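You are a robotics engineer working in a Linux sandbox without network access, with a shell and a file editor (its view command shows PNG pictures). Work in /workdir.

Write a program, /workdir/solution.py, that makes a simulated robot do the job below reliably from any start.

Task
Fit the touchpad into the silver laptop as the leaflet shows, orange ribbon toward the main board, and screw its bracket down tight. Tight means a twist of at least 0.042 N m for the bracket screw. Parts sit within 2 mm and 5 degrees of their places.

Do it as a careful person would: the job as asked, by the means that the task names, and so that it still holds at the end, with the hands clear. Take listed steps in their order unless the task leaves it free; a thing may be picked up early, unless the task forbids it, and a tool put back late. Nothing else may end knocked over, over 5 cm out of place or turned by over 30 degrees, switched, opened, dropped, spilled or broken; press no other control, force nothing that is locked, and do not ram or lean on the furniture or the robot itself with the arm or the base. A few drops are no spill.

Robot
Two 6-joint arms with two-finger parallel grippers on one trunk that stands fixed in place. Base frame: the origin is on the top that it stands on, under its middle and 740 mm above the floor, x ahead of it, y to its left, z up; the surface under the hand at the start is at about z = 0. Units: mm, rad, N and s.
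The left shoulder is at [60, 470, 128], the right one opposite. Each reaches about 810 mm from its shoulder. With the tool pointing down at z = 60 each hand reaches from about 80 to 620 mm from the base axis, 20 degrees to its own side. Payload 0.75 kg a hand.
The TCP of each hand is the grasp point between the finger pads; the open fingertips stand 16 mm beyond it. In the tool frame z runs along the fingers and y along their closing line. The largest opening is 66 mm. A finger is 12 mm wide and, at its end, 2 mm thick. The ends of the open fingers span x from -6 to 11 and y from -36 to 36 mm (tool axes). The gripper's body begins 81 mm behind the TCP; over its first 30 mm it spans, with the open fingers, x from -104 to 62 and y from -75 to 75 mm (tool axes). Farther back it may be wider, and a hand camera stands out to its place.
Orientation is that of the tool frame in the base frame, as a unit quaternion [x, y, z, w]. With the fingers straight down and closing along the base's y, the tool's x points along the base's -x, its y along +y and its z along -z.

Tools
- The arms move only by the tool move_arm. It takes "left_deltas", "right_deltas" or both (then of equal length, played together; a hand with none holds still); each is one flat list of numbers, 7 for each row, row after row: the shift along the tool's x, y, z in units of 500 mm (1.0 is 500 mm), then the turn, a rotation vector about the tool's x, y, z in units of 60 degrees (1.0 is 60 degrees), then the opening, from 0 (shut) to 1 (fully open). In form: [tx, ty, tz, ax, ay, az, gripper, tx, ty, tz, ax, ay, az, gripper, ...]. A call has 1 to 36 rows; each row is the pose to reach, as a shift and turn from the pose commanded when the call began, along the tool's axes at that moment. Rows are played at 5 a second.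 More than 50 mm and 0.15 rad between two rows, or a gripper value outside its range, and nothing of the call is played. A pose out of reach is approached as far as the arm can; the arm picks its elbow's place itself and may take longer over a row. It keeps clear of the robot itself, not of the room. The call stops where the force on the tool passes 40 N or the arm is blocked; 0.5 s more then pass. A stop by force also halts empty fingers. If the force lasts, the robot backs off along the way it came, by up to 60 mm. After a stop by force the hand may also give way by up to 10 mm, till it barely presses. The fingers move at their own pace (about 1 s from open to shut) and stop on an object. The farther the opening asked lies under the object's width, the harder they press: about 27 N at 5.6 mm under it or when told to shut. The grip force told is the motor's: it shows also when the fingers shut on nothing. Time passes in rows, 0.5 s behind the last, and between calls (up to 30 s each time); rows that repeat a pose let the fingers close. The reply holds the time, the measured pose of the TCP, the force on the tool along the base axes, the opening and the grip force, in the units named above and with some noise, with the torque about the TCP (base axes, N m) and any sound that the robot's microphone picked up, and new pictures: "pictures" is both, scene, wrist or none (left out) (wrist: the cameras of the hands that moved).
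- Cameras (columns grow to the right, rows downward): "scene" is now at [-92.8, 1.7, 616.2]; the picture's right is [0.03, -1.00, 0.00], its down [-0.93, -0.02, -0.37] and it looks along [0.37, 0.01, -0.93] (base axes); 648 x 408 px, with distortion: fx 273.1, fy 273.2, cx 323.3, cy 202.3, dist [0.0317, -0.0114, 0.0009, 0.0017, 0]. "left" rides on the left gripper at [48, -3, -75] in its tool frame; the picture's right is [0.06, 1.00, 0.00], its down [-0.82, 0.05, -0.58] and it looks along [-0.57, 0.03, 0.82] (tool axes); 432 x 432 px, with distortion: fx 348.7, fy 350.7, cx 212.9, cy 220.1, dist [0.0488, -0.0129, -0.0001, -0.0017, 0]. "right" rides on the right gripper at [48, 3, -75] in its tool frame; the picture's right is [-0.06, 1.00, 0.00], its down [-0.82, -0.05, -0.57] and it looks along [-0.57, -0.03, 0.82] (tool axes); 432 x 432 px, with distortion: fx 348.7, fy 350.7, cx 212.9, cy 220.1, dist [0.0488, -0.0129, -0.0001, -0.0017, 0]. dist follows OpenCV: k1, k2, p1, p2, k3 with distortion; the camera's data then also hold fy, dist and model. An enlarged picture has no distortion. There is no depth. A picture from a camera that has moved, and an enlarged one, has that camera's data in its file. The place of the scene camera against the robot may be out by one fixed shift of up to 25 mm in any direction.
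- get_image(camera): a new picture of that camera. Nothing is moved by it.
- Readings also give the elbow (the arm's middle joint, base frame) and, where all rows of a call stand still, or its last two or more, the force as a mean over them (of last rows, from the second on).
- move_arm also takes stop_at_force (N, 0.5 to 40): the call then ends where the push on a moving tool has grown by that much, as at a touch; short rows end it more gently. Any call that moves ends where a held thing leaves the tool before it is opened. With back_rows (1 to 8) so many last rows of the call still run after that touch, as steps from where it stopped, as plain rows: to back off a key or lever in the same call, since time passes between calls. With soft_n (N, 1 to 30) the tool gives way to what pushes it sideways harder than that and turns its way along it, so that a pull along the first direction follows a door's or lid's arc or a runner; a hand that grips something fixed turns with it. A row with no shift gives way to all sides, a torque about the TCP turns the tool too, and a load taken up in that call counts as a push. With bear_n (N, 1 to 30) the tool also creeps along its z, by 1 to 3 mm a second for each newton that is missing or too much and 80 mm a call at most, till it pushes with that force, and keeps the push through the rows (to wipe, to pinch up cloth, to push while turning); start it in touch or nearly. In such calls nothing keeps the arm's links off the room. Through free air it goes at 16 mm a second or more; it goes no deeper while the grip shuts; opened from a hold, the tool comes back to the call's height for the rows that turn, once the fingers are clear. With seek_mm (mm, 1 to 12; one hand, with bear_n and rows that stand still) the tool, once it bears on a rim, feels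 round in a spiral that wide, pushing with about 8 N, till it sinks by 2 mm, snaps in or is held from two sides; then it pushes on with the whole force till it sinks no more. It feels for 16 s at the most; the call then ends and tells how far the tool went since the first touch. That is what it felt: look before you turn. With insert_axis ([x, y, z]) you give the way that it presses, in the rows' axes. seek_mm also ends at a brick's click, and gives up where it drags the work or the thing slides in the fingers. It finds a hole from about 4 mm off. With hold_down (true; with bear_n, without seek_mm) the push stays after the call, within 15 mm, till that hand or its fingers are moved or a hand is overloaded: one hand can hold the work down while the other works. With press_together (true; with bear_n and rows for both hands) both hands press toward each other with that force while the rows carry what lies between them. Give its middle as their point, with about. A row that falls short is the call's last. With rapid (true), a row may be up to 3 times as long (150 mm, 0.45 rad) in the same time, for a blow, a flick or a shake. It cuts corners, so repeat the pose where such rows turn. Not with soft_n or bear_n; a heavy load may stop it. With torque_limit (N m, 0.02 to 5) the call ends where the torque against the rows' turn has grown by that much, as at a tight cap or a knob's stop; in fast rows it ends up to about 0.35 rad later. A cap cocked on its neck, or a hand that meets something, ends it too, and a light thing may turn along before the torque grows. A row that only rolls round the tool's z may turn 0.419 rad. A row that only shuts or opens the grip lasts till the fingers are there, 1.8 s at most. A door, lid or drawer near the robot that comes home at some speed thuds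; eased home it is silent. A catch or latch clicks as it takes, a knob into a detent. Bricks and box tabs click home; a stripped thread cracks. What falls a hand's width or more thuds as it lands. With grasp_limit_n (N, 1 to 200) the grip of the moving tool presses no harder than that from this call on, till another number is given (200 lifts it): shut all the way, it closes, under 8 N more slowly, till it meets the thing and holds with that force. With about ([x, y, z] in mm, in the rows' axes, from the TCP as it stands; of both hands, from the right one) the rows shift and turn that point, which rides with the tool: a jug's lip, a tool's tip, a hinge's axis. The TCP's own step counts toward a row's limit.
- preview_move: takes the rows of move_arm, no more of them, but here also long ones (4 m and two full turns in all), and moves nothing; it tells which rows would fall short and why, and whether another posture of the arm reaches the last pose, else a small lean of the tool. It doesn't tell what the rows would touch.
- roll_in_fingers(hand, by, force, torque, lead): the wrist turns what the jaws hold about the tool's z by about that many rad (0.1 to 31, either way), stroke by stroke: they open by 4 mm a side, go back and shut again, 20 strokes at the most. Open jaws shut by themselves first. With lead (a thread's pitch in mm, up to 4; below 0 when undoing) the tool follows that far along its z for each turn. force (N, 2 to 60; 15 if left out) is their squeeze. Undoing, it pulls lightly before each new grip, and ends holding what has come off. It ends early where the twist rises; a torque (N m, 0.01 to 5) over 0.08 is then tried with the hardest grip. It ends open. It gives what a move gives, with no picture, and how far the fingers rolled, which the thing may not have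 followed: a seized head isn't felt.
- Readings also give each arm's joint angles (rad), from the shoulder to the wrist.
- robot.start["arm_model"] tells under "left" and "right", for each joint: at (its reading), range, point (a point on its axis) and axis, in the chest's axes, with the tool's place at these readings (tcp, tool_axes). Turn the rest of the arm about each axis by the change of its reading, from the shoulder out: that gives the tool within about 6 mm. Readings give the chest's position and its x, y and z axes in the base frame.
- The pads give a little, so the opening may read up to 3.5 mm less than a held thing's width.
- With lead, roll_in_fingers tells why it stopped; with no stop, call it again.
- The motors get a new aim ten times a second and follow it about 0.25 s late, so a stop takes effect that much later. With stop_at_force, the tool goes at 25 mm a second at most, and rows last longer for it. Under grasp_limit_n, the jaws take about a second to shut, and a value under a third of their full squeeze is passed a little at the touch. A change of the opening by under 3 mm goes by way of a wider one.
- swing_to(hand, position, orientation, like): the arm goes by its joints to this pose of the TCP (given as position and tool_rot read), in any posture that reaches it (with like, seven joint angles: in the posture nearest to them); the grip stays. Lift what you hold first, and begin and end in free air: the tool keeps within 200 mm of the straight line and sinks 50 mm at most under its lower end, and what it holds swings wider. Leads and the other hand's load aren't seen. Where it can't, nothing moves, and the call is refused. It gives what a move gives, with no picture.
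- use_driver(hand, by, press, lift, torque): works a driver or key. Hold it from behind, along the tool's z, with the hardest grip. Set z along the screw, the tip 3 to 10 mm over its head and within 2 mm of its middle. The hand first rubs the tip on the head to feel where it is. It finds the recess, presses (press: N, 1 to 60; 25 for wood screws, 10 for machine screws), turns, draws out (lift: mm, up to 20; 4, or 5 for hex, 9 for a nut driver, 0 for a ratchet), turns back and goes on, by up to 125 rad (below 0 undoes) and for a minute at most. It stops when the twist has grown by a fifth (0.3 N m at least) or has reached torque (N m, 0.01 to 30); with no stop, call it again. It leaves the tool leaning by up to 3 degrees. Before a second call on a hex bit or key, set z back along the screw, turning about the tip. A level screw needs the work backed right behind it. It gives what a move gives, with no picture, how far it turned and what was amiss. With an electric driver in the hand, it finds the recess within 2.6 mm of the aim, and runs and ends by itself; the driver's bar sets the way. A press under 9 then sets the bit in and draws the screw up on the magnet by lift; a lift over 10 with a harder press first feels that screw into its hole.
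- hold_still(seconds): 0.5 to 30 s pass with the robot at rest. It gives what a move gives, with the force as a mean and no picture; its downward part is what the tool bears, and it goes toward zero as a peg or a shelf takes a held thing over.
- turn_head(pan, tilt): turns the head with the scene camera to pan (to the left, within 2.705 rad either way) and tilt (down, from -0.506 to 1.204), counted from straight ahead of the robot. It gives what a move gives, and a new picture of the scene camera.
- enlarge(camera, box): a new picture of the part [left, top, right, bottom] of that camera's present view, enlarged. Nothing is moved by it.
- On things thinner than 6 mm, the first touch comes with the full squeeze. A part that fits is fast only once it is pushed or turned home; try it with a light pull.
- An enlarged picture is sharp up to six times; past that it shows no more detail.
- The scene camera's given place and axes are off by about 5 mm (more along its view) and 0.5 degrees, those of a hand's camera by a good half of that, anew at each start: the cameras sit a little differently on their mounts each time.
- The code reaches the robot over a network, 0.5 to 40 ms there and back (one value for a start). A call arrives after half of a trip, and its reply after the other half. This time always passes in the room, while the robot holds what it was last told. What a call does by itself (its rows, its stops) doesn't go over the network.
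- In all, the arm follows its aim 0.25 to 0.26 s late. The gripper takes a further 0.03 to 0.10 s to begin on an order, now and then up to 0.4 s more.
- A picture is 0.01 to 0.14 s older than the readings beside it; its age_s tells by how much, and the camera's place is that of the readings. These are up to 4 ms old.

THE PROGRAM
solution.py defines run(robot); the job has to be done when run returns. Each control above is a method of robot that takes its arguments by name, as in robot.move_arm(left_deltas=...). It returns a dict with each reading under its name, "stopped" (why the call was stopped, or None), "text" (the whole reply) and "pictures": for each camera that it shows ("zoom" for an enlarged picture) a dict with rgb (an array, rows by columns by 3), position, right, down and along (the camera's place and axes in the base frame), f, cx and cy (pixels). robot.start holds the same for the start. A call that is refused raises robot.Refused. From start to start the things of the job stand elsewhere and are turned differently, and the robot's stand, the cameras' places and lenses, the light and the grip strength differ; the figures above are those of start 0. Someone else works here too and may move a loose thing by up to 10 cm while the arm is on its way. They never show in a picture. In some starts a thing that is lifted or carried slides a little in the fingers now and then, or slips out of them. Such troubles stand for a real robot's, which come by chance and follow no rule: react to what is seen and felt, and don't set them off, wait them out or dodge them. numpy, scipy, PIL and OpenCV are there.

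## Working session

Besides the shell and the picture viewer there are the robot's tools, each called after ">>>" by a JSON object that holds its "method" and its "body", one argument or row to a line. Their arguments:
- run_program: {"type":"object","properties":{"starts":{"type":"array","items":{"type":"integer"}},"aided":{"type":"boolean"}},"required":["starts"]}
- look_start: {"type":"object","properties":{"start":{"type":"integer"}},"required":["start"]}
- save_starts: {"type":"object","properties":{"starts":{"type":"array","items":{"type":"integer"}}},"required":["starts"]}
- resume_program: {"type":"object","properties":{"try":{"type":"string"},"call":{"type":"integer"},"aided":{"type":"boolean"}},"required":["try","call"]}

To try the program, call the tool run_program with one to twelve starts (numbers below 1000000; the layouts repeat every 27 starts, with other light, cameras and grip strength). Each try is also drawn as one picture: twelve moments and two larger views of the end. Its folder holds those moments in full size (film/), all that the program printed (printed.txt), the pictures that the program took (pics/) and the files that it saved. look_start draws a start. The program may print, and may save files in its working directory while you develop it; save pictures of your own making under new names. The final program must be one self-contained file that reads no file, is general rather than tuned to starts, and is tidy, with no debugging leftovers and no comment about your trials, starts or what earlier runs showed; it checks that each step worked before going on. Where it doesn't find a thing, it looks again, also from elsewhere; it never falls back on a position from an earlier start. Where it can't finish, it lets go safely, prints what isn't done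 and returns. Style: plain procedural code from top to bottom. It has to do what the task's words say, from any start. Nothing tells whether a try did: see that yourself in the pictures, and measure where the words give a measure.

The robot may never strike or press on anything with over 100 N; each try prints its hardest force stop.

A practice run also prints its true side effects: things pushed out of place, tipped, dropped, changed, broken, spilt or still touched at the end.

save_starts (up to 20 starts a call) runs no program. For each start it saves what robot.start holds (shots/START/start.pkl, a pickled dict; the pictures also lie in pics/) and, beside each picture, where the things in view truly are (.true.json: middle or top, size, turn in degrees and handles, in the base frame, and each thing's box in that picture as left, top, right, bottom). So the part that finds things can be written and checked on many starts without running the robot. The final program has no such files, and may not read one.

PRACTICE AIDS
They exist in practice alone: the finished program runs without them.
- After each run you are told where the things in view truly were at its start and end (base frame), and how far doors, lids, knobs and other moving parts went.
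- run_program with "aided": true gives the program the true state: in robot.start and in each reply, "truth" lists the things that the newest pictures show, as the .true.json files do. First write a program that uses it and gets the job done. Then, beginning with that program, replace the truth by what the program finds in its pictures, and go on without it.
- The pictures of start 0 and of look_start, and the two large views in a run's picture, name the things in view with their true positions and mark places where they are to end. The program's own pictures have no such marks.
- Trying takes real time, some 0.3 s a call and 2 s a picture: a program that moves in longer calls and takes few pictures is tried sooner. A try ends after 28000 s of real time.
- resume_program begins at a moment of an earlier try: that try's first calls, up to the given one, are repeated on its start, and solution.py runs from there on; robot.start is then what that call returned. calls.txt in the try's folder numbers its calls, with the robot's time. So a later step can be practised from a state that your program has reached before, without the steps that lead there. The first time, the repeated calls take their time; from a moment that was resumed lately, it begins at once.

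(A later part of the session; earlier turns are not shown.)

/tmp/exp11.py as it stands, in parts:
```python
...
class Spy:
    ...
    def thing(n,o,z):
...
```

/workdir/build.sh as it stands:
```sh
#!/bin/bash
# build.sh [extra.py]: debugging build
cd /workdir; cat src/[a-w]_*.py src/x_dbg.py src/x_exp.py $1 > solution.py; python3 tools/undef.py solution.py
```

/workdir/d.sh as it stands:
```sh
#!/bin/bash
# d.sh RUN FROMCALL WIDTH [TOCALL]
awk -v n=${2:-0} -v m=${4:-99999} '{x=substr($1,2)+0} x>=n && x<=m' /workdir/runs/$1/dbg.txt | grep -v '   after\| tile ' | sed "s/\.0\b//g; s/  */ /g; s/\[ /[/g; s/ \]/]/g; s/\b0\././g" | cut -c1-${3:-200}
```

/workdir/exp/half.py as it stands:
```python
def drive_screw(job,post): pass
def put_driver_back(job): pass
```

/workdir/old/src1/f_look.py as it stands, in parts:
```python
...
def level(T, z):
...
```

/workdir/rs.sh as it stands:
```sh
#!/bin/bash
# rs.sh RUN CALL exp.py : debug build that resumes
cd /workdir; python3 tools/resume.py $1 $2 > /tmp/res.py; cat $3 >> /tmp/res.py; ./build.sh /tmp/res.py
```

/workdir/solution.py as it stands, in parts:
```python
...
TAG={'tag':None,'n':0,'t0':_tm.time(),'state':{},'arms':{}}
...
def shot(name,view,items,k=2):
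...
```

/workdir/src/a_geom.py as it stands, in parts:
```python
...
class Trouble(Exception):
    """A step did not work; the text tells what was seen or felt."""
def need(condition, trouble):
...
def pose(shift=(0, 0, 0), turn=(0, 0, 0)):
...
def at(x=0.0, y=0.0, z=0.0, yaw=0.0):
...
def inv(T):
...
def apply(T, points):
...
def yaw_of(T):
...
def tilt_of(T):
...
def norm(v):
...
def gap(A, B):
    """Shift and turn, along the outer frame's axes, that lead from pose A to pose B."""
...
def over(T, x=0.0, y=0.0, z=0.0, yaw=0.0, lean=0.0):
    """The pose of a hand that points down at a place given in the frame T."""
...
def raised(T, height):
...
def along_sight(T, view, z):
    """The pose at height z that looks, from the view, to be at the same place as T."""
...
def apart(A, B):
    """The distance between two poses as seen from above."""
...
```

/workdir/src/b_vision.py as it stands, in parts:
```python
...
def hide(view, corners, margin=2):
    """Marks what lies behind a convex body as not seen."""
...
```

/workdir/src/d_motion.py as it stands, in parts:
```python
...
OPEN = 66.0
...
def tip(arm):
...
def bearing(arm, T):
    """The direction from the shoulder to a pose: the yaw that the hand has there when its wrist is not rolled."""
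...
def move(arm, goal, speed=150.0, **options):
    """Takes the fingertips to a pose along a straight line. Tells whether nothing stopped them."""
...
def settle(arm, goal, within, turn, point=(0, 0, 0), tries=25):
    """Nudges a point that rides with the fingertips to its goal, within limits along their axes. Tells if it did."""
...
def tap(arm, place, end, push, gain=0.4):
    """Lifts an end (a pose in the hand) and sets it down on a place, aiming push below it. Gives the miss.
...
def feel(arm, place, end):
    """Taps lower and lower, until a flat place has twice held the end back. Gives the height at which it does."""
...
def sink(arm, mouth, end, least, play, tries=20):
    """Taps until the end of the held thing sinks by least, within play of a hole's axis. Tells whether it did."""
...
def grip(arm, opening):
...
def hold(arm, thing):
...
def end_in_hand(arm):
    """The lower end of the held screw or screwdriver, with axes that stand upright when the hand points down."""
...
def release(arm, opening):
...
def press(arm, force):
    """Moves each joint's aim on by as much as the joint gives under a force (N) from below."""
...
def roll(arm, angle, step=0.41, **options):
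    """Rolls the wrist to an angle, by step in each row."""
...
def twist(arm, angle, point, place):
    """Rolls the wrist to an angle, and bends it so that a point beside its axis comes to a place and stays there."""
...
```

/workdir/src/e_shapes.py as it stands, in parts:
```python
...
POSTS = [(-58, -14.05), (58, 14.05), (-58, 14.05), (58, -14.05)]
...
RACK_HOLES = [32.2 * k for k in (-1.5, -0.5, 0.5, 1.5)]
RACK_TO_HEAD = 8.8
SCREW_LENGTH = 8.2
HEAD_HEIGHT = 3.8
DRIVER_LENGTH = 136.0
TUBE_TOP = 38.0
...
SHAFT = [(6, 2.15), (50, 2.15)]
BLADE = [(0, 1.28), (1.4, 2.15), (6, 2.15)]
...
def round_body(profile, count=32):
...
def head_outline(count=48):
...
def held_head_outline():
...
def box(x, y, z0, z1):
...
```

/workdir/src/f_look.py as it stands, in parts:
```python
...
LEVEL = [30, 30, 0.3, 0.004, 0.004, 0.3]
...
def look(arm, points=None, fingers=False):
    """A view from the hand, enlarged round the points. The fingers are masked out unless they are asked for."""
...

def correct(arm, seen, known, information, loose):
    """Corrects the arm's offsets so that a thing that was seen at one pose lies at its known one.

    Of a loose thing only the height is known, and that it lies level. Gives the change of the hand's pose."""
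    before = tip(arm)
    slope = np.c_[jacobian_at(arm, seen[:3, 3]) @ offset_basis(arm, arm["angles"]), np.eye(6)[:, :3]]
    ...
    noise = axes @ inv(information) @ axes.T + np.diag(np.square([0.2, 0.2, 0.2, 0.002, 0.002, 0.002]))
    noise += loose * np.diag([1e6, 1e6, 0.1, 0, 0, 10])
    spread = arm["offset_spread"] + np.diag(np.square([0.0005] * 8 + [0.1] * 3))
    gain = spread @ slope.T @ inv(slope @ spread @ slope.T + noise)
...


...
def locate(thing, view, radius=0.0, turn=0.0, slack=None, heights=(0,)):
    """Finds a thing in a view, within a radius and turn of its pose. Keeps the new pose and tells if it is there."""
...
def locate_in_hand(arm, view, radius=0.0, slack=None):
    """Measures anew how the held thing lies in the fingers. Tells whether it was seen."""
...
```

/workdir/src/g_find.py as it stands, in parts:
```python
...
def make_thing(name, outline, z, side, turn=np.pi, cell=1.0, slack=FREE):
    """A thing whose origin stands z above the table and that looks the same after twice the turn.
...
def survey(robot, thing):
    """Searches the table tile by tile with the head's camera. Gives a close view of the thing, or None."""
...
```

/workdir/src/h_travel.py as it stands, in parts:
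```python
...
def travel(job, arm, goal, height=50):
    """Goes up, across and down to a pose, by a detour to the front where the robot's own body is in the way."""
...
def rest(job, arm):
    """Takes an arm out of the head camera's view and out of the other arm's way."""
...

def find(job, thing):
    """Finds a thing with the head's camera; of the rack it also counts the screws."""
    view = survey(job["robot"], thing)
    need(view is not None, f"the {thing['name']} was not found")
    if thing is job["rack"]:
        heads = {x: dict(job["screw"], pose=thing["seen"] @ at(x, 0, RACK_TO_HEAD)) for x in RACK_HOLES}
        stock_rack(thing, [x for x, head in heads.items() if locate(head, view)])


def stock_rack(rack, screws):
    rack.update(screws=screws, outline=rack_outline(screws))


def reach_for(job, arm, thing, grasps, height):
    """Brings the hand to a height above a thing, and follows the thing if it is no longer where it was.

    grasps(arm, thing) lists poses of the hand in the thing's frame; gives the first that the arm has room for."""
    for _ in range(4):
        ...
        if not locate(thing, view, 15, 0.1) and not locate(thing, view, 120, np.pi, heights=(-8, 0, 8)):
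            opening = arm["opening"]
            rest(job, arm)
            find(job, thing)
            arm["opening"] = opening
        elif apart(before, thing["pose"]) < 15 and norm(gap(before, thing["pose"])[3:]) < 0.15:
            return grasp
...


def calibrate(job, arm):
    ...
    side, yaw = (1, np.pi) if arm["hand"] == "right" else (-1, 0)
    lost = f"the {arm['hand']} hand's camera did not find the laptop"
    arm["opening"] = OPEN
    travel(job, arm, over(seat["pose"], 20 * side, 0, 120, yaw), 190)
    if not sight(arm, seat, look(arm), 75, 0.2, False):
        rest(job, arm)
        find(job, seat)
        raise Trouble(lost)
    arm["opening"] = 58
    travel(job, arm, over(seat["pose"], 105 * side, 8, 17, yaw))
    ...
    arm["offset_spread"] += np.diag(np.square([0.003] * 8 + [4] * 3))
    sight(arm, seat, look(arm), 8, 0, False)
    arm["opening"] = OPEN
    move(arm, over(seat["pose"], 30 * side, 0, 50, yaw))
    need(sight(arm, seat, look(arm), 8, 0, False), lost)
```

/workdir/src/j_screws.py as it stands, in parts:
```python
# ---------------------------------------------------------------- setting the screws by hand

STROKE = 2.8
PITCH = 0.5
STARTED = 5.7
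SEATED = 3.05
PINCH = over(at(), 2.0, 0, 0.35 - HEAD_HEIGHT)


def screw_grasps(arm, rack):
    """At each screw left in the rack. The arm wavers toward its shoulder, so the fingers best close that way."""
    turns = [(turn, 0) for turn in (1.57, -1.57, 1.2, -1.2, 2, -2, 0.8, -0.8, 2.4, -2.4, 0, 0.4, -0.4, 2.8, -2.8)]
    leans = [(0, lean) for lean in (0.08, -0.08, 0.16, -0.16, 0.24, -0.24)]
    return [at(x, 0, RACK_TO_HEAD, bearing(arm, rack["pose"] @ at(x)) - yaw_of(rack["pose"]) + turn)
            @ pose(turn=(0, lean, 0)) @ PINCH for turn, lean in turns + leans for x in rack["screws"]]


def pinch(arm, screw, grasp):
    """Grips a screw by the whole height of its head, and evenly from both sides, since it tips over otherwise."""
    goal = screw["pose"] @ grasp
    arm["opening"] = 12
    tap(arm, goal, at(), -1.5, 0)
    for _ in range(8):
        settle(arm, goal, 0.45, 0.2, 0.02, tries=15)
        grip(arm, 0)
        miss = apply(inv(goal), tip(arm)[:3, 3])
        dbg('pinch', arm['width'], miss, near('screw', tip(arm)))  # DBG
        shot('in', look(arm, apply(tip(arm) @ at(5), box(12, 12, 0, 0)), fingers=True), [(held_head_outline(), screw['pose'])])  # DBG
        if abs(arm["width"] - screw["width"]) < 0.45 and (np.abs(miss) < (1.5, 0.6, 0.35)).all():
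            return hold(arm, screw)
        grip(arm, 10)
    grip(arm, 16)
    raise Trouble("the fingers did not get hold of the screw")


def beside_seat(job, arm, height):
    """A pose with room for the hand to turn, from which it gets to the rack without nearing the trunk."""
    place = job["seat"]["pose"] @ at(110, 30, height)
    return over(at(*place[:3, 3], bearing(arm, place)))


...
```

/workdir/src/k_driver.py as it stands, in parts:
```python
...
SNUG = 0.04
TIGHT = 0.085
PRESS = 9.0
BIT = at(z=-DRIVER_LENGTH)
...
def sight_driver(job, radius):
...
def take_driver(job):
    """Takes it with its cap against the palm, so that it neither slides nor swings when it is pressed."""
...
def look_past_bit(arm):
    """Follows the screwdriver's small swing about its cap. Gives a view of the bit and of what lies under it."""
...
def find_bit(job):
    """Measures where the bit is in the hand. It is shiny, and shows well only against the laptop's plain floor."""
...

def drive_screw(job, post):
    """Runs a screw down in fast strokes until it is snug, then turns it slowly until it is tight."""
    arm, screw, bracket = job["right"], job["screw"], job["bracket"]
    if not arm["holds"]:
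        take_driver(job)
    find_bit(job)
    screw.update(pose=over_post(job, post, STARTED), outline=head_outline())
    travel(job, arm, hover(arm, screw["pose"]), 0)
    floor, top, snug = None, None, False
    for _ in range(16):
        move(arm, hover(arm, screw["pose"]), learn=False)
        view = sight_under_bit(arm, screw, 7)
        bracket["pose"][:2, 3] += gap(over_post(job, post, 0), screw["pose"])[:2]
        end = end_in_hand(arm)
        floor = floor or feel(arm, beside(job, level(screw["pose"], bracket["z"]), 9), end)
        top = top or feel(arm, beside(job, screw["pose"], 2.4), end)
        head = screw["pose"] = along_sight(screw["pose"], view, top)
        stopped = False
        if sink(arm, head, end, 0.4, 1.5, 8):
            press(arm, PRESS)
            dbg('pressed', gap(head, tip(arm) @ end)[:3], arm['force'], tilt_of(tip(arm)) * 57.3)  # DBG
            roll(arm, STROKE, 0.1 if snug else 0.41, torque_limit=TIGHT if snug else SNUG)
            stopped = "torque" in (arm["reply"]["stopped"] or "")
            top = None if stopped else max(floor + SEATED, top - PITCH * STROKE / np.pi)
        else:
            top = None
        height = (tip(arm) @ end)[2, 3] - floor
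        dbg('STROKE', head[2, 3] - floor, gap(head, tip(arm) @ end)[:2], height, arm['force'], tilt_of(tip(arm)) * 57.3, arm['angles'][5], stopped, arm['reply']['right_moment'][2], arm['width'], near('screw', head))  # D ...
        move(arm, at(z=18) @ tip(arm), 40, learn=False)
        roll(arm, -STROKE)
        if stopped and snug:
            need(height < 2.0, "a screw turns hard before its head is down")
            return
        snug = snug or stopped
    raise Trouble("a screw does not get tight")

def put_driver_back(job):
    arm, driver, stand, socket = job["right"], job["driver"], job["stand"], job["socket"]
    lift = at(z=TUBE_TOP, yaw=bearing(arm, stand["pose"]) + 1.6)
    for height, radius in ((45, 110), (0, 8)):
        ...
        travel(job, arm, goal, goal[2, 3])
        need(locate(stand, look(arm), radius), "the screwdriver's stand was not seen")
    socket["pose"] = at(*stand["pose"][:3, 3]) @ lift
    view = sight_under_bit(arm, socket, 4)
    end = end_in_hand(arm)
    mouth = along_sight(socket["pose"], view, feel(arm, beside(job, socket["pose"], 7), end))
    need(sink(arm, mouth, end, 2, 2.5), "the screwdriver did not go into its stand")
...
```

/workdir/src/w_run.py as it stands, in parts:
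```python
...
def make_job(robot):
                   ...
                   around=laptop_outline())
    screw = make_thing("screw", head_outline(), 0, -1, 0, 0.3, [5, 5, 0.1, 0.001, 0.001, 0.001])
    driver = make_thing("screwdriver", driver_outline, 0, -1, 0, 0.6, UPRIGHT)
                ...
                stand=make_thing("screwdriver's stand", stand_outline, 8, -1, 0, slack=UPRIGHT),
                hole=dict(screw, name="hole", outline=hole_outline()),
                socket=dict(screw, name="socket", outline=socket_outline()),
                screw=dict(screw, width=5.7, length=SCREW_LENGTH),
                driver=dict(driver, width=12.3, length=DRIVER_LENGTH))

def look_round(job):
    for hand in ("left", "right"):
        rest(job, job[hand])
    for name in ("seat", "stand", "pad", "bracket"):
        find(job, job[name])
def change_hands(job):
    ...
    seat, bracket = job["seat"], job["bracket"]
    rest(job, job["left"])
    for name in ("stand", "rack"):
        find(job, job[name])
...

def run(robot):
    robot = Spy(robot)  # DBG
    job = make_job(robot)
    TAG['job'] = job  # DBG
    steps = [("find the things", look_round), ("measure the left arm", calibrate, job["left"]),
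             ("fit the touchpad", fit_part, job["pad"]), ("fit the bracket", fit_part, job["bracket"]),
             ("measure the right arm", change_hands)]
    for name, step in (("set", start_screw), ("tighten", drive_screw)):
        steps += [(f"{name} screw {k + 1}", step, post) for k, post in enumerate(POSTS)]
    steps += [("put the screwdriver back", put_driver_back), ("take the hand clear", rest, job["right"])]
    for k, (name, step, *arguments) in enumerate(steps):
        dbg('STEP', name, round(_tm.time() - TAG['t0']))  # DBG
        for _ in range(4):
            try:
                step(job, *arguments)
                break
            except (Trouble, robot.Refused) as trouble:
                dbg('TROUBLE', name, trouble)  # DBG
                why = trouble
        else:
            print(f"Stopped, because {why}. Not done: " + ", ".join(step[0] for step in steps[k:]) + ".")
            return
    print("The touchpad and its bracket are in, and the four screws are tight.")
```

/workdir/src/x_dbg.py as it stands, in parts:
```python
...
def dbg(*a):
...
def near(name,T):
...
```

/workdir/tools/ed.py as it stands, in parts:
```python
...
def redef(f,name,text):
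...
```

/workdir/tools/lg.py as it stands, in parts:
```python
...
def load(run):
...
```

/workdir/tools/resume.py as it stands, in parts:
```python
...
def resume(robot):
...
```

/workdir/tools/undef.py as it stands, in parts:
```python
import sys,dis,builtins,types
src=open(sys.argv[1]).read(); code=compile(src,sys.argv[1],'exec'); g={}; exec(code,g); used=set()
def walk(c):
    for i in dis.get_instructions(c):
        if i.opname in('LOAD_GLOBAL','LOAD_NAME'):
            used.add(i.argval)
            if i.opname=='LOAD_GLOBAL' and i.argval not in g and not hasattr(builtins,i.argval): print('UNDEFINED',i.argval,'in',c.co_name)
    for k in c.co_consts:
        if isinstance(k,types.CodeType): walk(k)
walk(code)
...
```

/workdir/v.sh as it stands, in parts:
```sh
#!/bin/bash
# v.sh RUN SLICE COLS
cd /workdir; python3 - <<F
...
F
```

```bash
cd /workdir; python3 - <<'E'
from tools.ed import *
redef('h_travel.py','rest','''
def clear_hands(job):
    """Takes both arms out of the head camera's view and out of each other's way."""
    for arm, side in ((job["left"], 1), (job["right"], -1)):
        home = over(at(290, 300 * side, 260), yaw=-0.6 * side)
        if norm(gap(tip(arm), home)[:3]) > 20:
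            move(arm, raised(tip(arm), 180))
            travel(job, arm, home, 180)
''')
redef('h_travel.py','find','''
def find(job, thing):
    """Finds a thing with the head's camera; of the rack it also counts the screws."""
    clear_hands(job)
    view = survey(job["robot"], thing)
    need(view is not None, f"the {thing['name']} was not found")
    if thing is job["rack"]:
        heads = {x: dict(job["head"], pose=thing["seen"] @ at(x, 0, RACK_TO_HEAD)) for x in RACK_HOLES}
        stock_rack(thing, [x for x, head in heads.items() if locate(head, view)])


def expect(job, thing, seen):
    """If a hand's camera has not seen a thing, searches the table for it, so that the step can begin anew."""
    if not seen:
        find(job, thing)
        raise Trouble(f"the hand's camera did not see what it expected at the {thing['name']}")
''')
sub('h_travel.py','''            opening = arm["opening"]
            rest(job, arm)
            find(job, thing)
            arm["opening"] = opening
''','''            find(job, thing)
''','''    lost = f"the {arm['hand']} hand's camera did not find the laptop"
''','','''    if not sight(arm, seat, look(arm), 75, 0.2, False):
        rest(job, arm)
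        find(job, seat)
        raise Trouble(lost)
''','''    expect(job, seat, sight(arm, seat, look(arm), 75, 0.2))
''','''    sight(arm, seat, look(arm), 8, 0, False)
''','''    sight(arm, seat, look(arm), 8)
''','''need(sight(arm, seat, look(arm), 8, 0, False), lost)''','''expect(job, seat, sight(arm, seat, look(arm), 8))''')
sub('f_look.py','''def correct(arm, seen, known, information, loose):
    """Corrects the arm's offsets so that a thing that was seen at one pose lies at its known one.

    Of a loose thing only the height is known, and that it lies level. Gives the change of the hand's pose."""
''','''def correct(arm, seen, known, information):
    """Corrects the arm's offsets so that a thing seen at one pose lies at its known one. Gives the hand's change."""
''','''    noise += loose * np.diag([1e6, 1e6, 0.1, 0, 0, 10])
''','')
redef('f_look.py','sight','''
def sight(arm, thing, view, radius, turn=0.0):
    """Corrects the arm's offsets by a view of a thing whose pose is known. Tells whether the thing was seen."""
    seen = dict(thing)
    if not locate(seen, view, radius, turn):
        return False
    for _ in range(2):
        seen["pose"] = correct(arm, seen["pose"], thing["pose"], seen["information"]) @ seen["pose"]
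    dbg('   after', arm['offset'][:8] * 57.3, arm['offset'][8:])  # DBG
    return True
''')
open('/workdir/src/j_screws.py','w').write('''# ---------------------------------------------------------------- setting the screws by hand

STROKE = 2.8
PITCH = 0.5
STARTED = 5.7
SEATED = 3.05
PINCH = over(at(), 2.0, 0, 0.35 - HEAD_HEIGHT)


def screw_grasps(arm, rack):
    """At each screw left in the rack. The arm wavers toward its shoulder, so the fingers best close across that."""
    leans = [(0, lean) for lean in (0, 0.08, -0.08, 0.16, -0.16)]
    turns = [(turn, 0) for turn in (0.4, -0.4, 0.8, -0.8, 2.8, -2.8, 2.4, -2.4, 1.2, -1.2, 1.8, -1.8)]
    return [at(x, 0, RACK_TO_HEAD, bearing(arm, rack["pose"] @ at(x)) - yaw_of(rack["pose"]) + turn)
            @ pose(turn=(0, lean, 0)) @ PINCH for turn, lean in leans[:1] + turns + leans[1:] for x in rack["screws"]]


def pinch(arm, screw, grasp):
    """Grips a screw by the whole height of its head, and evenly from both sides, since it tips over otherwise."""
    goal = screw["pose"] @ grasp
    arm["opening"] = 15
    for _ in range(8):
        tap(arm, goal, at(), -1.5, 0)
        if not settle(arm, goal, (0.8, 0.25, 0.2), 0.02):
            dbg('unsettled', apply(inv(goal), tip(arm)[:3, 3]))  # DBG
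            continue
        grip(arm, 0)
        miss = apply(inv(goal), tip(arm)[:3, 3])
        dbg('pinch', arm['width'], miss, near('screw', tip(arm)))  # DBG
        if abs(arm["width"] - screw["width"]) < 0.45 and (np.abs(miss) < (1.5, 0.45, 0.35)).all():
            return hold(arm, screw)
        grip(arm, 15)
    move(arm, at(z=14) @ tip(arm), 30)
    raise Trouble("the fingers did not get hold of the screw")


def take_screw(job):
    arm, rack, screw, head = job["right"], job["rack"], job["screw"], job["head"]
    arm["opening"] = 40
    expect(job, rack, rack["screws"])
    grasp = reach_for(job, arm, rack, screw_grasps, 70)
    x = min(rack["screws"], key=lambda x: abs(x - grasp[0, 3]))
    place = at(x, 0, RACK_TO_HEAD, yaw_of(grasp) + np.pi)
    arm["opening"] = 22
    move(arm, rack["pose"] @ at(z=12) @ grasp, 80)
    view = look(arm, apply(rack["pose"] @ place, box(24, 24, -8, 0)))
    locate(rack, view, 4, slack=[5, 5, 1, 0.005, 0.005, 0.01])
    head["pose"] = rack["pose"] @ place
    expect(job, rack, locate(head, view, 4))
    ridge = rack["pose"] @ at(-15 * np.sign(x), 0, -HEAD_HEIGHT) @ inv(rack["pose"]) @ head["pose"]
    arm["opening"] = 3
    top = feel(arm, over(level(ridge, ridge[2, 3])), at(3.5)) + HEAD_HEIGHT
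    screw["pose"] = level(along_sight(head["pose"], view, top), top)
    pinch(arm, screw, inv(place) @ grasp)
    stock_rack(rack, [other for other in rack["screws"] if other != x])
    move(arm, at(z=12) @ tip(arm), 20)


def over_post(job, post, height):
    """The frame at a height above one of the bracket's holes, turned so that the wrist has a full stroke ahead."""
    place = job["bracket"]["pose"] @ at(*post, height)
    return at(*place[:3, 3], bearing(job["right"], place) + STROKE)


def beside(job, place, distance):
    """A place on the bracket, from which the arm gets to the given one without swinging its shoulder."""
    way = distance * at(yaw=bearing(job["right"], place))[:3, 0]
    return min((pose(side * way) @ place for side in (-1, 1)), key=lambda T: apart(T, job["bracket"]["pose"]))


def turn_in(arm, mouth):
    """Gives the held screw its first turn in a hole, and lets it go."""
    twist(arm, min(STROKE, arm["angles"][5] + 4.7), arm["holds"]["held"][:3, 3], mouth)
    dbg('rolled', gap(mouth, tip(arm) @ end_in_hand(arm))[:3], arm['width'], near('screw', tip(arm)))  # DBG
    release(arm, 15)
    move(arm, at(z=14) @ tip(arm), 30)


def set_screw(job, post):
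    arm, screw, hole = job["right"], job["screw"], job["hole"]
    if not arm["holds"]:
        take_screw(job)
    hole["pose"] = over_post(job, post, 0)
    goal = hole["pose"] @ at(8, 0, SCREW_LENGTH + 14) @ inv(screw["held"])
    travel(job, arm, goal, 35 if apart(tip(arm), goal) > 20 else 0)
    view = look(arm, apply(tip(arm) @ at(10), box(14, 14, 0, 0)), fingers=True)
    locate_in_hand(arm, view, slack=[2, 0.01, 0.1, 0.001, 0.001, 0.001])
    dbg('held', screw['held'][:3, 3], near('screw', tip(arm)))  # DBG
    expect(job, job["bracket"], locate(hole, view, 7))
    end = end_in_hand(arm)
    mouth = along_sight(hole["pose"], view, feel(arm, beside(job, hole["pose"], 6), end))
    need(sink(arm, mouth, end, 0.7, 3.0), "the screw did not go into its hole")
    dbg('sunk', gap(mouth, tip(arm) @ end)[:3], near('screw', tip(arm)))  # DBG
    turn_in(arm, mouth)


def sight_post(job, post, height):
    """Locates the bracket, and a screw's head at a height over one of its holes. Gives the way from hole to head."""
    arm, head, bracket = job["right"], job["head"], job["bracket"]
    goal = over(over_post(job, post, 16), yaw=-STROKE)
    travel(job, arm, goal, 50 if apart(tip(arm), goal) > 20 else 0)
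    grip(arm, OPEN)
    view = look(arm, apply(over_post(job, post, 0), box(36, 36, 0, 0)))
    expect(job, bracket, locate(bracket, view, 8, slack=LEVEL))
    bracket["pose"] = level(bracket["pose"], bracket["z"])
    head["pose"] = over_post(job, post, height)
    need(locate(head, view, 6), "no screw stands in the hole")
    dbg('STARTED', gap(over_post(job, post, height), head['pose'])[:2], near('screw', head['pose']))  # DBG
    return gap(over_post(job, post, 0), head["pose"])[:2]


def check_screw(job, post):
    """Makes sure that a screw stands upright in its hole. One that leans is pinched upright and turned again."""
    arm, screw = job["right"], job["screw"]
    x, y = sight_post(job, post, STARTED)
    if np.hypot(x, y) < 1.5:
        return
    place = over_post(job, post, 0)
    place = place @ at(yaw=-((yaw_of(place) - np.arctan2(-x, y)) % np.pi))
    arm["opening"] = 3
    move(arm, at(z=20) @ place @ PINCH)
    mouth = level(place, feel(arm, over(beside(job, place, 14)), at(3.5)))
    screw["pose"] = at(z=STARTED) @ mouth
    move(arm, at(z=14) @ tip(arm), 30)
    grip(arm, 15)
    pinch(arm, screw, PINCH)
    turn_in(arm, mouth)
    raise Trouble("the screw leans in its hole")


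''')
E
grep -n "" src/k_driver.py | sed -n '72,84p'
```

```text
72:    raise Trouble("the screwdriver's bit was not seen")
73:
74:
75:def sight_under_bit(arm, thing, radius):
76:    """Locates a thing that lies under the bit. Gives the view."""
77:    view = look_past_bit(arm)
78:    hide(view, apply(arm["holds"]["pose"] @ BIT, round_body(BLADE + SHAFT)))
79:    need(locate(thing, view, radius), f"the {thing['name']} was not seen under the bit")
80:    return view
81:
82:
83:def hover(arm, place):
84:    """The hand's pose with the bit over a place, just far enough aside for the camera to see past it."""
```

```bash
cd /workdir; python3 - <<'E'
from tools.ed import *
redef('j_screws.py','screw_grasps','''
def screw_grasps(arm, rack):
    """At each screw left in the rack. The arm wavers toward its shoulder, so the fingers best close across that."""
    ways = [(0.4, 0), (0, 0.08), (0.8, 0), (2.8, 0), (2.4, 0), (0, 0.16), (1.2, 0), (1.8, 0), (0, 0.24)]
    ways = [(0, 0)] + [(side * turn, side * lean) for turn, lean in ways for side in (1, -1)]
    return [at(x, 0, RACK_TO_HEAD, bearing(arm, rack["pose"] @ at(x)) - yaw_of(rack["pose"]) + turn)
            @ pose(turn=(0, lean, 0)) @ PINCH for turn, lean in ways for x in rack["screws"]]
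''')
redef('j_screws.py','check_screw','''
def check_screw(job, post):
    """Makes sure that a screw stands upright in its hole. One that leans is pinched upright and turned again."""
    arm, screw = job["right"], job["screw"]
    x, y = sight_post(job, post, STARTED)
    if np.hypot(x, y) > 1.5:
        mouth = level(over_post(job, post, 0), job["hole"]["pose"][2, 3])
        screw["pose"] = mouth @ at(z=STARTED, yaw=-((yaw_of(mouth) - np.arctan2(-x, y)) % np.pi))
        arm["opening"] = 18
        move(arm, at(z=14) @ screw["pose"] @ PINCH)
        pinch(arm, screw, PINCH)
        turn_in(arm, mouth)
        raise Trouble("the screw leans in its hole")
''')
sub('j_screws.py','''    arm["opening"] = 15
''','''    arm["opening"] = 18
''','grip(arm, 15)\n    move','grip(arm, 18)\n    move','    mouth = along_sight(hole','    mouth = hole["pose"] = along_sight(hole')
redef('k_driver.py','sight_under_bit','')
redef('k_driver.py','hover','''
def hover(arm, place):
    """The hand's pose with the bit over a place, just far enough aside for the camera to see past it."""
    return place @ at(3, 0, 13) @ inv(end_in_hand(arm))


def sight_under_bit(arm, thing, radius):
    """Brings the bit over a thing and locates that. Gives the view, or None."""
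    for aside in ((0, 0), (4, 0), (2, 6), (2, -6)):
        move(arm, hover(arm, thing["pose"] @ at(*aside)), learn=False)
        view = look_past_bit(arm)
        hide(view, apply(arm["holds"]["pose"] @ BIT, round_body(BLADE + SHAFT)))
        if locate(thing, view, radius):
            return view
    return None


def engage(arm, head, end):
    """Sets the bit into a screw's head and presses on it. Tells whether it stays there."""
    if not sink(arm, head, end, 0.4, 1.5, 8):
        return False
    press(arm, PRESS)
    miss = gap(head, tip(arm) @ end)
    dbg('pressed', miss[:3], arm['force'], tilt_of(tip(arm)) * 57.3)  # DBG
    return norm(miss[:2]) < 1.3 and miss[2] > -3.5
''')
redef('k_driver.py','drive_screw','''
def drive_screw(job, post):
    """Runs a screw down in fast strokes until it is snug, then turns it slowly until it is tight."""
    arm, head, bracket = job["right"], job["head"], job["bracket"]
    if not arm["holds"]:
        take_driver(job)
    find_bit(job)
    head["pose"] = over_post(job, post, STARTED)
    travel(job, arm, hover(arm, head["pose"]), 0)
    floor = top = None
    for _ in range(18):
        view = sight_under_bit(arm, head, 7)
        expect(job, bracket, view)
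        bracket["pose"][:2, 3] += gap(over_post(job, post, 0), head["pose"])[:2]
        end, snug = end_in_hand(arm), post in job["snug"]
        floor = floor or feel(arm, beside(job, level(head["pose"], bracket["z"]), 9), end)
        top = top or max(floor + SEATED - 0.3, feel(arm, beside(job, head["pose"], 2.4), end))
        head["pose"] = along_sight(head["pose"], view, top)
        engaged = engage(arm, head["pose"], end)
        if engaged:
            roll(arm, STROKE, 0.1 if snug else 0.41, torque_limit=TIGHT if snug else SNUG)
        stopped = "torque" in (arm["reply"]["stopped"] or "")
        down = (tip(arm) @ end)[2, 3] < floor + 2
        dbg('STROKE', top - floor, gap(head['pose'], tip(arm) @ end)[:2], (tip(arm) @ end)[2, 3] - floor, arm['force'], tilt_of(tip(arm)) * 57.3, arm['angles'][5], stopped, arm['reply']['right_moment'][2], arm['width'], near('screw', head['pose']))  # DBG
        move(arm, at(z=18) @ tip(arm), 40, learn=False)
        roll(arm, -STROKE)
        top = max(floor + SEATED, top - PITCH * STROKE / np.pi) if engaged and not stopped else None
        if stopped and not down:
            floor = None
        elif stopped and snug:
            return
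        elif stopped:
            job["snug"].add(post)
    raise Trouble("a screw does not get tight")
''')
sub('k_driver.py','''        need(locate(stand, look(arm), radius), "the screwdriver's stand was not seen")''','''        expect(job, stand, locate(stand, look(arm), radius))''',
'''    view = sight_under_bit(arm, socket, 4)
''','''    view = sight_under_bit(arm, socket, 4)
    expect(job, stand, view)
''','''    lift = at(z=TUBE_TOP''','''    if not arm["holds"]:
        return sight_driver(job, 12)
    lift = at(z=TUBE_TOP''')
sub('w_run.py','''    screw = make_thing("screw", head_outline(), 0, -1, 0, 0.3, [5, 5, 0.1, 0.001, 0.001, 0.001])''','''    head = make_thing("screw's head", head_outline(), 0, -1, 0, 0.3, [5, 5, 0.1, 0.001, 0.001, 0.001])''',
'''hole=dict(screw, ''','''head=head, hole=dict(head, ''','socket=dict(screw, ','socket=dict(head, ',
'screw=dict(screw, width=5.7','screw=dict(head, name="screw", outline=held_head_outline(), width=5.7','length=DRIVER_LENGTH))','length=DRIVER_LENGTH), snug=set())',
'''    for hand in ("left", "right"):
        rest(job, job[hand])
''','','''    rest(job, job["left"])
''','','''    for name, step in (("set", start_screw), ("tighten", drive_screw)):
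        steps += [(f"{name} screw {k + 1}", step, post) for k, post in enumerate(POSTS)]
''','''    for k, post in enumerate(POSTS, 1):
        steps += [(f"set screw {k}", set_screw, post), (f"check screw {k}", check_screw, post)]
    steps += [(f"tighten screw {k}", drive_screw, post) for k, post in enumerate(POSTS, 1)]
''','("take the hand clear", rest, job["right"])','("take the hands clear", clear_hands)',
'''        for _ in range(4):
            try:
                step(job, *arguments)
                break
            except (Trouble, robot.Refused) as trouble:
                dbg('TROUBLE', name, trouble)  # DBG
                why = trouble
        else:
            print(f"Stopped, because {why}. Not done: " + ", ".join(step[0] for step in steps[k:]) + ".")
            return
''','''        trouble = attempt(job, step, *arguments)
        if trouble:
            for hand in ("left", "right"):
                attempt(job, let_go, job[hand])
            attempt(job, clear_hands)
            print(f"Stopped, because {trouble}. Not done: " + ", ".join(step[0] for step in steps[k:]) + ".")
            return
''','''def run(robot):''','''def attempt(job, step, *arguments):
    """Tries a step up to five times. Gives the last trouble, or None if the step worked."""
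    for _ in range(5):
        try:
            step(job, *arguments)
            return None
        except (Trouble, job["robot"].Refused) as trouble:
            dbg('TROUBLE', step.__name__, trouble)  # DBG
            last = trouble
    return last


def let_go(job, arm):
    """Puts what a hand still holds back where it was taken."""
    if arm["holds"] is job["driver"]:
        attempt(job, put_driver_back)
    if arm["holds"]:
        goal = arm["holds"]["taken_at"]
        travel(job, arm, at(z=50) @ goal)
        move(arm, goal, 20, stop_at_force=15)
        release(arm, arm["width"] + 12)
        move(arm, raised(tip(arm), 180), 60)


def run(robot):''')
open('/workdir/exp/half.py','w').write('def drive_screw(job,post): pass\ndef put_driver_back(job): pass\n')
open('/workdir/exp/lean.py','w').write('''
def run(robot):
    job=resume(robot)
    job["hole"]["pose"][2,3]=job["screw"]["pose"][2,3]-STARTED
    job["screw"]["outline"]=held_head_outline()
    print(attempt(job,check_screw,POSTS[0]))
    print(attempt(job,find,job["bracket"]))
    print(attempt(job,set_screw,POSTS[1]))
    print(attempt(job,check_screw,POSTS[1]))
''')
E
cat tools/resume.py; ./d.sh 055_start11 150 110 166
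```

```text
import sys,base64,zlib
sys.path.insert(0,'/workdir')
from tools.lg import *
L=load(sys.argv[1]); n=int(sys.argv[2])
i=[k for k,l in enumerate(L) if l['n']==n][-1]
nx=L[min(i+1,len(L)-1)]
st=L[0].get('first') or {k:v for k,v in L[0].items() if k not in('truth','arms','state','holds')}
st=dict(st,pictures={c:dict(p,rgb=np.zeros(p['rgb'].shape,'u1')) for c,p in st['pictures'].items()})
outl={}
for l in L[:i+2]: outl.update(l.get('outl',{}))
blob=base64.b64encode(zlib.compress(pickle.dumps((st,nx['arms'],nx['holds'],nx['job'],L[i]['state'],outl)))).decode()
print(f'''
def resume(robot):
    import base64,zlib
    st,arms,holds,things,state,outl=_pk.loads(zlib.decompress(base64.b64decode("{blob}")))
    TAG['n']={n}; TAG['first']=st; TAG['state']=dict(state)
    robot=Spy(robot); robot.start=st
    job=make_job(robot); TAG['job']=job
    for k,t in things.items():
        if isinstance(t,dict) and k in job: job[k].update(t)
        else: job[k]=t
    for k,o in outl.items(): job[k]['outline']=o
    for h,a in arms.items():
        job[h].update(a,reply=dict(state,text='',stopped=None))
        job[h]['holds']=next((t for t in job.values() if isinstance(t,dict) and holds[h] and t.get('name')==holds[h]),None)
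    return job
''')
[153 159s] locate screw 1 .59 [-.14 -.27 .01 . . .] @ [127.62 79.68 38.76]
[153 159s] held [1.87 -. -3.6] [122, 84, 34] y-15 t22
[153 159s] locate hole .76 .96 [-1.31 -1.68 -. . -. -.] @ [129.78 83.87 14.6]
[154 162s] tap -4 [-.91 -.15 4.] -.2 .7
[155 164s] tap 1 [-.08 .68 .83] 2.5 .17
[156 166s] tap .77 [.05 -.46 .82] 1 .22
[157 169s] tap 1.9 [.33 .16 -.27] 2.3 .27
[158 171s] tap 1.9 [.83 .03 -1.76] -.2 .32
[160 172s] sunk [125, 88, 17] y-16 t22
[161 180s] rolled [1.38 1.79 -1.61] .68 [.2 1. 3.5] 6 1.95 [125, 88, 17] y75 t22
```

```bash
cd /workdir; cat > exp/lean.py <<'E'
def run(robot):
    job=resume(robot)
    job["hole"]["pose"][2,3]+=0.82
    print(attempt(job,check_screw,POSTS[0]))
    print(attempt(job,find,job["bracket"]))
    print(attempt(job,set_screw,POSTS[1]))
    print(attempt(job,check_screw,POSTS[1]))
E
./rs.sh 055_start11 167 exp/lean.py
```

```text
(no output)
```

>>> {"method": "resume_program", "body": {
  "try": "055_start11",
  "call": 167,
  "aided": true
}}

```text
start 11: the program ran to its end; ended at 793 s after 600 calls; force stops 0; side effects: none; picture: runs/056_start11/film.png
truly, at the start (base frame, mm): green touchpad middle [280.0, 360.0, 14.0], turned -52.0 degrees; touchpad bracket middle [206.0, 308.0, 16.0], turned -57.0 degrees; small screwdriver middle [305.0, -241.0, 76.0], turned -86.0 degrees; leaflet middle [468.0, -51.0, 133.0], turned -87.0 degrees; screwdriver stand middle [304.0, -240.0, 23.0], turned -86.0 degrees; silver laptop middle [208.0, 30.0, 10.0], turned -90.0 degrees; parts board middle [243.0, 334.0, 6.0], turned -55.0 degrees; screw rack middle [22.0, -252.0, 7.0], turned -63.0 degrees; duct tape middle [530.0, -390.0, 24.0], turned -90.0 degrees; mug middle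 [520.0, 430.0, 48.0], turned 60.0 degrees
truly, at the end (base frame, mm): green touchpad middle [147.0, 33.0, 11.0], turned -92.0 degrees; touchpad bracket middle [148.0, 33.0, 18.0], turned -92.0 degrees; bracket screw middle [158.0, -24.0, 17.0], turned -92.0 degrees; silver laptop middle [217.0, 32.0, 10.0], turned -92.0 degrees; screwdriver stand middle [304.0, -240.0, 23.0], turned -86.0 degrees; screw rack middle [22.0, -251.0, 7.0], turned -63.0 degrees; parts board middle [243.0, 334.0, 6.0], turned -55.0 degrees; leaflet middle [468.0, -51.0, 133.0], turned -87.0 degrees; mug middle [520.0, 430.0, 48.0], turned 60.0 degrees
truly, parts that move: flat brown box left front ear turns from 90 (shut) to 0 (open) degrees: -0 at the start, -0 to -0 on the way, -0 at the end
no screw stands in the hole
None
None
the screw leans in its hole
```

```bash
cd /workdir; ./d.sh 056_start11 0 150 | grep -v "tap \|locate" | head -70
```

```text
[172 192s] STARTED [2.51 1.78] [126, 89, 17] y86 t43
[199 215s] unsettled [-.06 -.33 -1.85]
[225 236s] unsettled [-.65 .82 .83]
[251 256s] unsettled [.41 -1.11 -2.]
[277 276s] unsettled [.77 .82 1.1]
[303 297s] unsettled [-1.22 -1.16 .77]
[328 317s] pinch 5.5 [1.92 -2.87 -.08] [130, 86, 19] y-76 t180
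[355 338s] unsettled [.37 -1.41 -2.09]
[381 358s] unsettled [-.66 .3 .79]
[382 360s] TROUBLE check_screw the fingers did not get hold of the screw
[388 366s] STARTED [4.31 -2.62] [129, 87, 19] y-76 t180
[415 394s] unsettled [1.03 .51 -1.69]
[441 414s] unsettled [.78 -.81 .95]
[467 434s] unsettled [-.29 -.53 1.11]
[493 455s] unsettled [4.11 3.99 .89]
[519 475s] unsettled [-3.96 -11.61 -2.56]
[545 495s] unsettled [6.03 9.34 .89]
[571 515s] unsettled [1.56 3.73 .62]
[597 536s] unsettled [-4.05 -7.31 2.34]
[598 537s] TROUBLE check_screw the fingers did not get hold of the screw
[604 548s] TROUBLE check_screw no screw stands in the hole
[610 552s] TROUBLE check_screw no screw stands in the hole
[616 556s] TROUBLE check_screw no screw stands in the hole
[618 558s] DETOUR 0 [145.28 63.26 156.62] [290. -300. 260.]
[619 558s] DETOUR 40 [145.28 63.26 156.62] [290. -300. 260.]
[629 568s] grasp screw rack [20.33 -238.22 14.41] .07 0
[660 602s] pinch 5.8 [.17 -.19 .06] [14, -237, 14] y-59 t21
[667 612s] held [1.48 -. -3.49] [154, -31, 34] y78 t21
[673 626s] sunk [.85 1.46 -.77] [160, -24, 19] y79 t24
[674 634s] rolled [-1.25 .37 -1.93] 5.8 [159, -25, 18] y-174 t30
[680 644s] TROUBLE check_screw no screw stands in the hole
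[683 646s] STARTED [-3.45 -.6] [158, -25, 17] y-161 t45
[694 657s] pinch 5.8 [-.54 .12 .15] [160, -24, 17] y-165 t25
[695 664s] rolled [.74 -.7 -3.29] 5.8 [160, -26, 17] y13 t22
[697 668s] TROUBLE check_screw the screw leans in its hole
[701 678s] STARTED [1.22 -3.56] [161, -27, 17] y5 t46
[709 691s] pinch 6 [.27 1.01 .16] [159, -26, 17] y-8 t27
[716 699s] pinch 5.8 [.4 .21 -.24] [159, -26, 17] y-26 t43
[717 706s] rolled [-.06 -.69 -2.27] 5.8 [160, -27, 17] y65 t42
[719 709s] TROUBLE check_screw the screw leans in its hole
[723 719s] STARTED [1.19 -3.21] [160, -27, 17] y62 t43
[736 736s] pinch 5.8 [.21 .15 -.08] [161, -25, 17] y81 t21
[737 743s] rolled [-.31 1.01 -2.61] 5.8 [159, -24, 17] y172 t20
[739 746s] TROUBLE check_screw the screw leans in its hole
[743 755s] STARTED [-2.37 1.67] [159, -23, 17] y-179 t43
[750 769s] pinch 5.8 [-.57 -.18 -.45] [161, -24, 18] y171 t24
[764 783s] pinch 5.8 [-.28 -.12 -.05] [161, -24, 17] y170 t43
[765 790s] rolled [-1.28 -.35 -2.42] 5.8 [159, -25, 17] y-98 t43
[767 793s] TROUBLE check_screw the screw leans in its hole
```

```bash
cd /workdir; ./d.sh 056_start11 629 150 661; python3 - <<'E'
from tools.vz import *
L=load('056_start11')
for l in L:
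    if l['n'] in (659,660):
        for t in l['truth']:
            if t['name'].endswith('screw') and abs(t['centre'][1]+238)<6: print(l['n'],t)
E
./v.sh 056_start11 '[s for s in S if 633<s["n"]<668][:4]' 4 1
```

```text
[629 568s] grasp screw rack [20.33 -238.22 14.41] .07 0
[635 575s] locate screw rack .52 .9 [.69 1.33 -. -.09 -.04 .08] @ [28.75 -253.12 8.93]
[638 577s] locate screw rack .22 .77 [-.86 .57 -.79 -.15 .34 .21] @ [27.89 -252.55 8.14]
[638 577s] locate screw's head .78 .97 [-.43 -1.56 -. . -. -.] @ [20.04 -239.88 17.03]
[639 580s] tap -4 [.91 2.05 3.27] 3 .14
[640 582s] tap -4 [.12 -1.05 3.96] 3 .36
[641 584s] tap 1 [-.25 .07 -.19] 9 .28
[642 587s] tap 1.79 [-.15 .26 -.19] 7.9 .45
[643 589s] tap -1.5 [.13 -.74 1.24] 2.6 .43
[660 602s] pinch 5.8 [.17 -.19 .06] [14, -237, 14] y-59 t21
659 {'name': 'bracket screw', 'centre': [14.0, -237.0, 14.0], 'size': [7.0, 7.0, 8.0], 'yaw': -59.0, 'tilt': 22, 'foot_top_z': [9.0, 20.0]}
660 {'name': 'bracket screw', 'centre': [14.0, -237.0, 14.0], 'size': [7.0, 7.0, 8.0], 'yaw': -59.0, 'tilt': 21, 'foot_top_z': [9.0, 20.0]}
```

View /tmp/a.png

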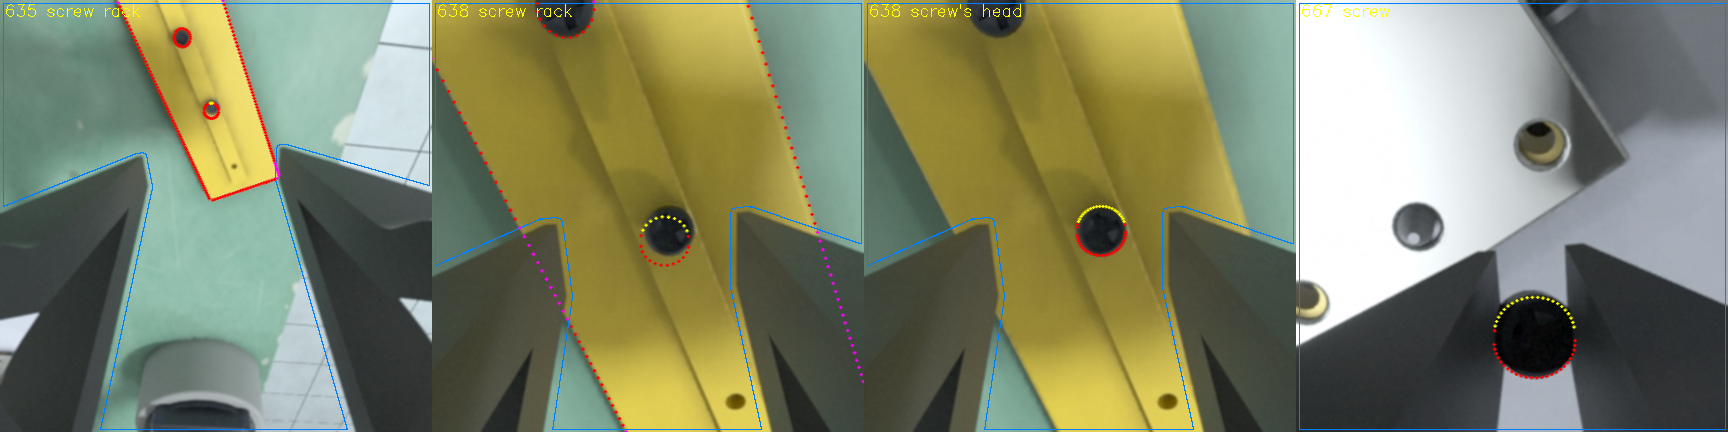

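```bash
cd /workdir; cat > tools/racktilt.py <<'E'
from tools.vz import *
import sys
for d in sorted(glob.glob(f'runs/{sys.argv[1]}_start*')):
    L=load(d[5:]); last={}; out=[]
    for i,l in enumerate(L[:-1]):
        for t in l.get('truth',[]):
            c=t['centre']
            if t['name'].endswith('screw') and c[2]<15.5 and c[1]<-60:
                k=next((k for k in last if np.hypot(k[0]-c[0],k[1]-c[1])<8),(c[0],c[1]))
                if abs(t['tilt']-last.get(k,0))>8:
                    A=L[i+1]['arms'].get('right')
                    p=apply(inv(tip(A)),np.array(c)+A['offset'][8:]) if A else np.zeros(3)
                    out.append(f"{l['n']}:t{t['tilt']}@{p[0]:.0f},{p[1]:.0f},{p[2]:.0f}w{A['width'] if A else 0:.0f}")
                    last[k]=t['tilt']
                last.setdefault(k,0)
    print(d[14:],' '.join(out[:12]))
E
python3 -m tools.racktilt 055; python3 -m tools.racktilt 053
```

```text
1 
10 128:t10@13,-1,9w12 130:t0@13,0,5w12 132:t17@12,-1,5w12 143:t8@13,2,5w10
11 135:t25@1,-0,7w12 136:t14@-0,2,4w12 137:t0@-0,1,3w12 139:t11@0,-0,3w12 144:t22@1,2,3w6 173:t19@0,3,76w40
12 173:t13@4,-0,0w6 250:t13@5,-1,-0w6
13 132:t15@6,-5,1w6 272:t18@-3,-4,1w6
14 183:t12@3,0,6w12 186:t3@2,-0,3w12 189:t23@2,2,2w6
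15 301:t18@8,3,1w10 303:t0@7,2,2w9
16 
17 136:t18@10,2,5w12 137:t28@10,3,4w12 145:t37@10,2,4w12 198:t16@10,5,71w40 198:t14@-27,58,71w40
21 239:t28@10,-2,-1w12 240:t19@9,-1,-1w12 245:t6@9,-2,-1w6
26 142:t13@2,5,-2w6 146:t22@2,5,-0w6
4 
0 
1 179:t9@5,1,2w6 182:t0@6,0,2w9 193:t9@5,1,1w6 196:t0@6,-0,2w9 206:t14@5,0,1w6 267:t16@5,2,2w6 281:t6@5,1,2w6
2 157:t11@3,-4,2w6 160:t0@1,-4,3w10
3 305:t15@1,1,0w6 315:t1@1,1,1w6
4 243:t19@3,4,-1w6 249:t2@4,5,0w6
5 
6 
7 333:t10@8,-1,1w6
8 193:t13@2,-3,0w6 250:t11@3,-3,1w6 253:t0@2,-4,1w9
9 
```

```bash
cd /workdir; python3 - <<'E'
from tools.ed import *
redef('j_screws.py','turn_in','')
redef('j_screws.py','sight_post','')
sub('j_screws.py','''    turn_in(arm, mouth)


def check''','''    twist(arm, 1.9, screw["held"][:3, 3], mouth)
    dbg('rolled', gap(mouth, tip(arm) @ end)[:3], arm['width'], near('screw', tip(arm)))  # DBG
    if gap(mouth, tip(arm) @ end)[2] > -1.95:
        twist(arm, -STROKE, screw["held"][:3, 3], mouth)
        raise Trouble("the screw's thread did not catch")
    release(arm, 15)
    move(arm, at(z=14) @ tip(arm), 30)


def check''','def set_screw(job, post):\n','def set_screw(job, post):\n    """Sets a screw into a hole of the bracket and gives it its first turn."""\n')
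redef('j_screws.py','check_screw','''
def check_screw(job, post):
    """Makes sure that a screw stands upright in its hole."""
    arm, head, bracket = job["right"], job["head"], job["bracket"]
    goal = over(over_post(job, post, 18), yaw=-STROKE)
    arm["opening"] = OPEN
    travel(job, arm, goal, 50 if apart(tip(arm), goal) > 20 else 0)
    view = look(arm, apply(over_post(job, post, 0), box(36, 36, 0, 0)))
    expect(job, bracket, locate(bracket, view, 8, slack=LEVEL))
    bracket["pose"] = level(bracket["pose"], bracket["z"])
    head["pose"] = place = over_post(job, post, STARTED)
    need(locate(head, view, 6) and apart(head["pose"], place) < 1.8, "a screw does not stand upright in its hole")
    dbg('STARTED', gap(place, head['pose'])[:2], near('screw', head['pose']))  # DBG
''')
E
cat > final.sh <<'E'
#!/bin/bash
# final.sh : build without debugging lines
cd /workdir; cat src/0_doc.txt src/[a-w]_*.py | grep -v '# DBG$' > solution.py; python3 tools/undef.py solution.py; awk 'length>120' solution.py; grep -n "dbg\|shot(\|TAG" solution.py; wc -l solution.py
E
chmod +x final.sh
cat > src/0_doc.txt <<'E'
"""Fits the touchpad into the laptop and screws its bracket down.

The left hand lays in the touchpad and then the bracket. The right hand sets the four screws with its fingers,
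tightens them with the screwdriver and puts that back. Things are found by fitting their outlines to the edges
in the pictures, and heights are felt by tapping.
"""

E
./final.sh; ./build.sh
```

```text
1416 solution.py
```

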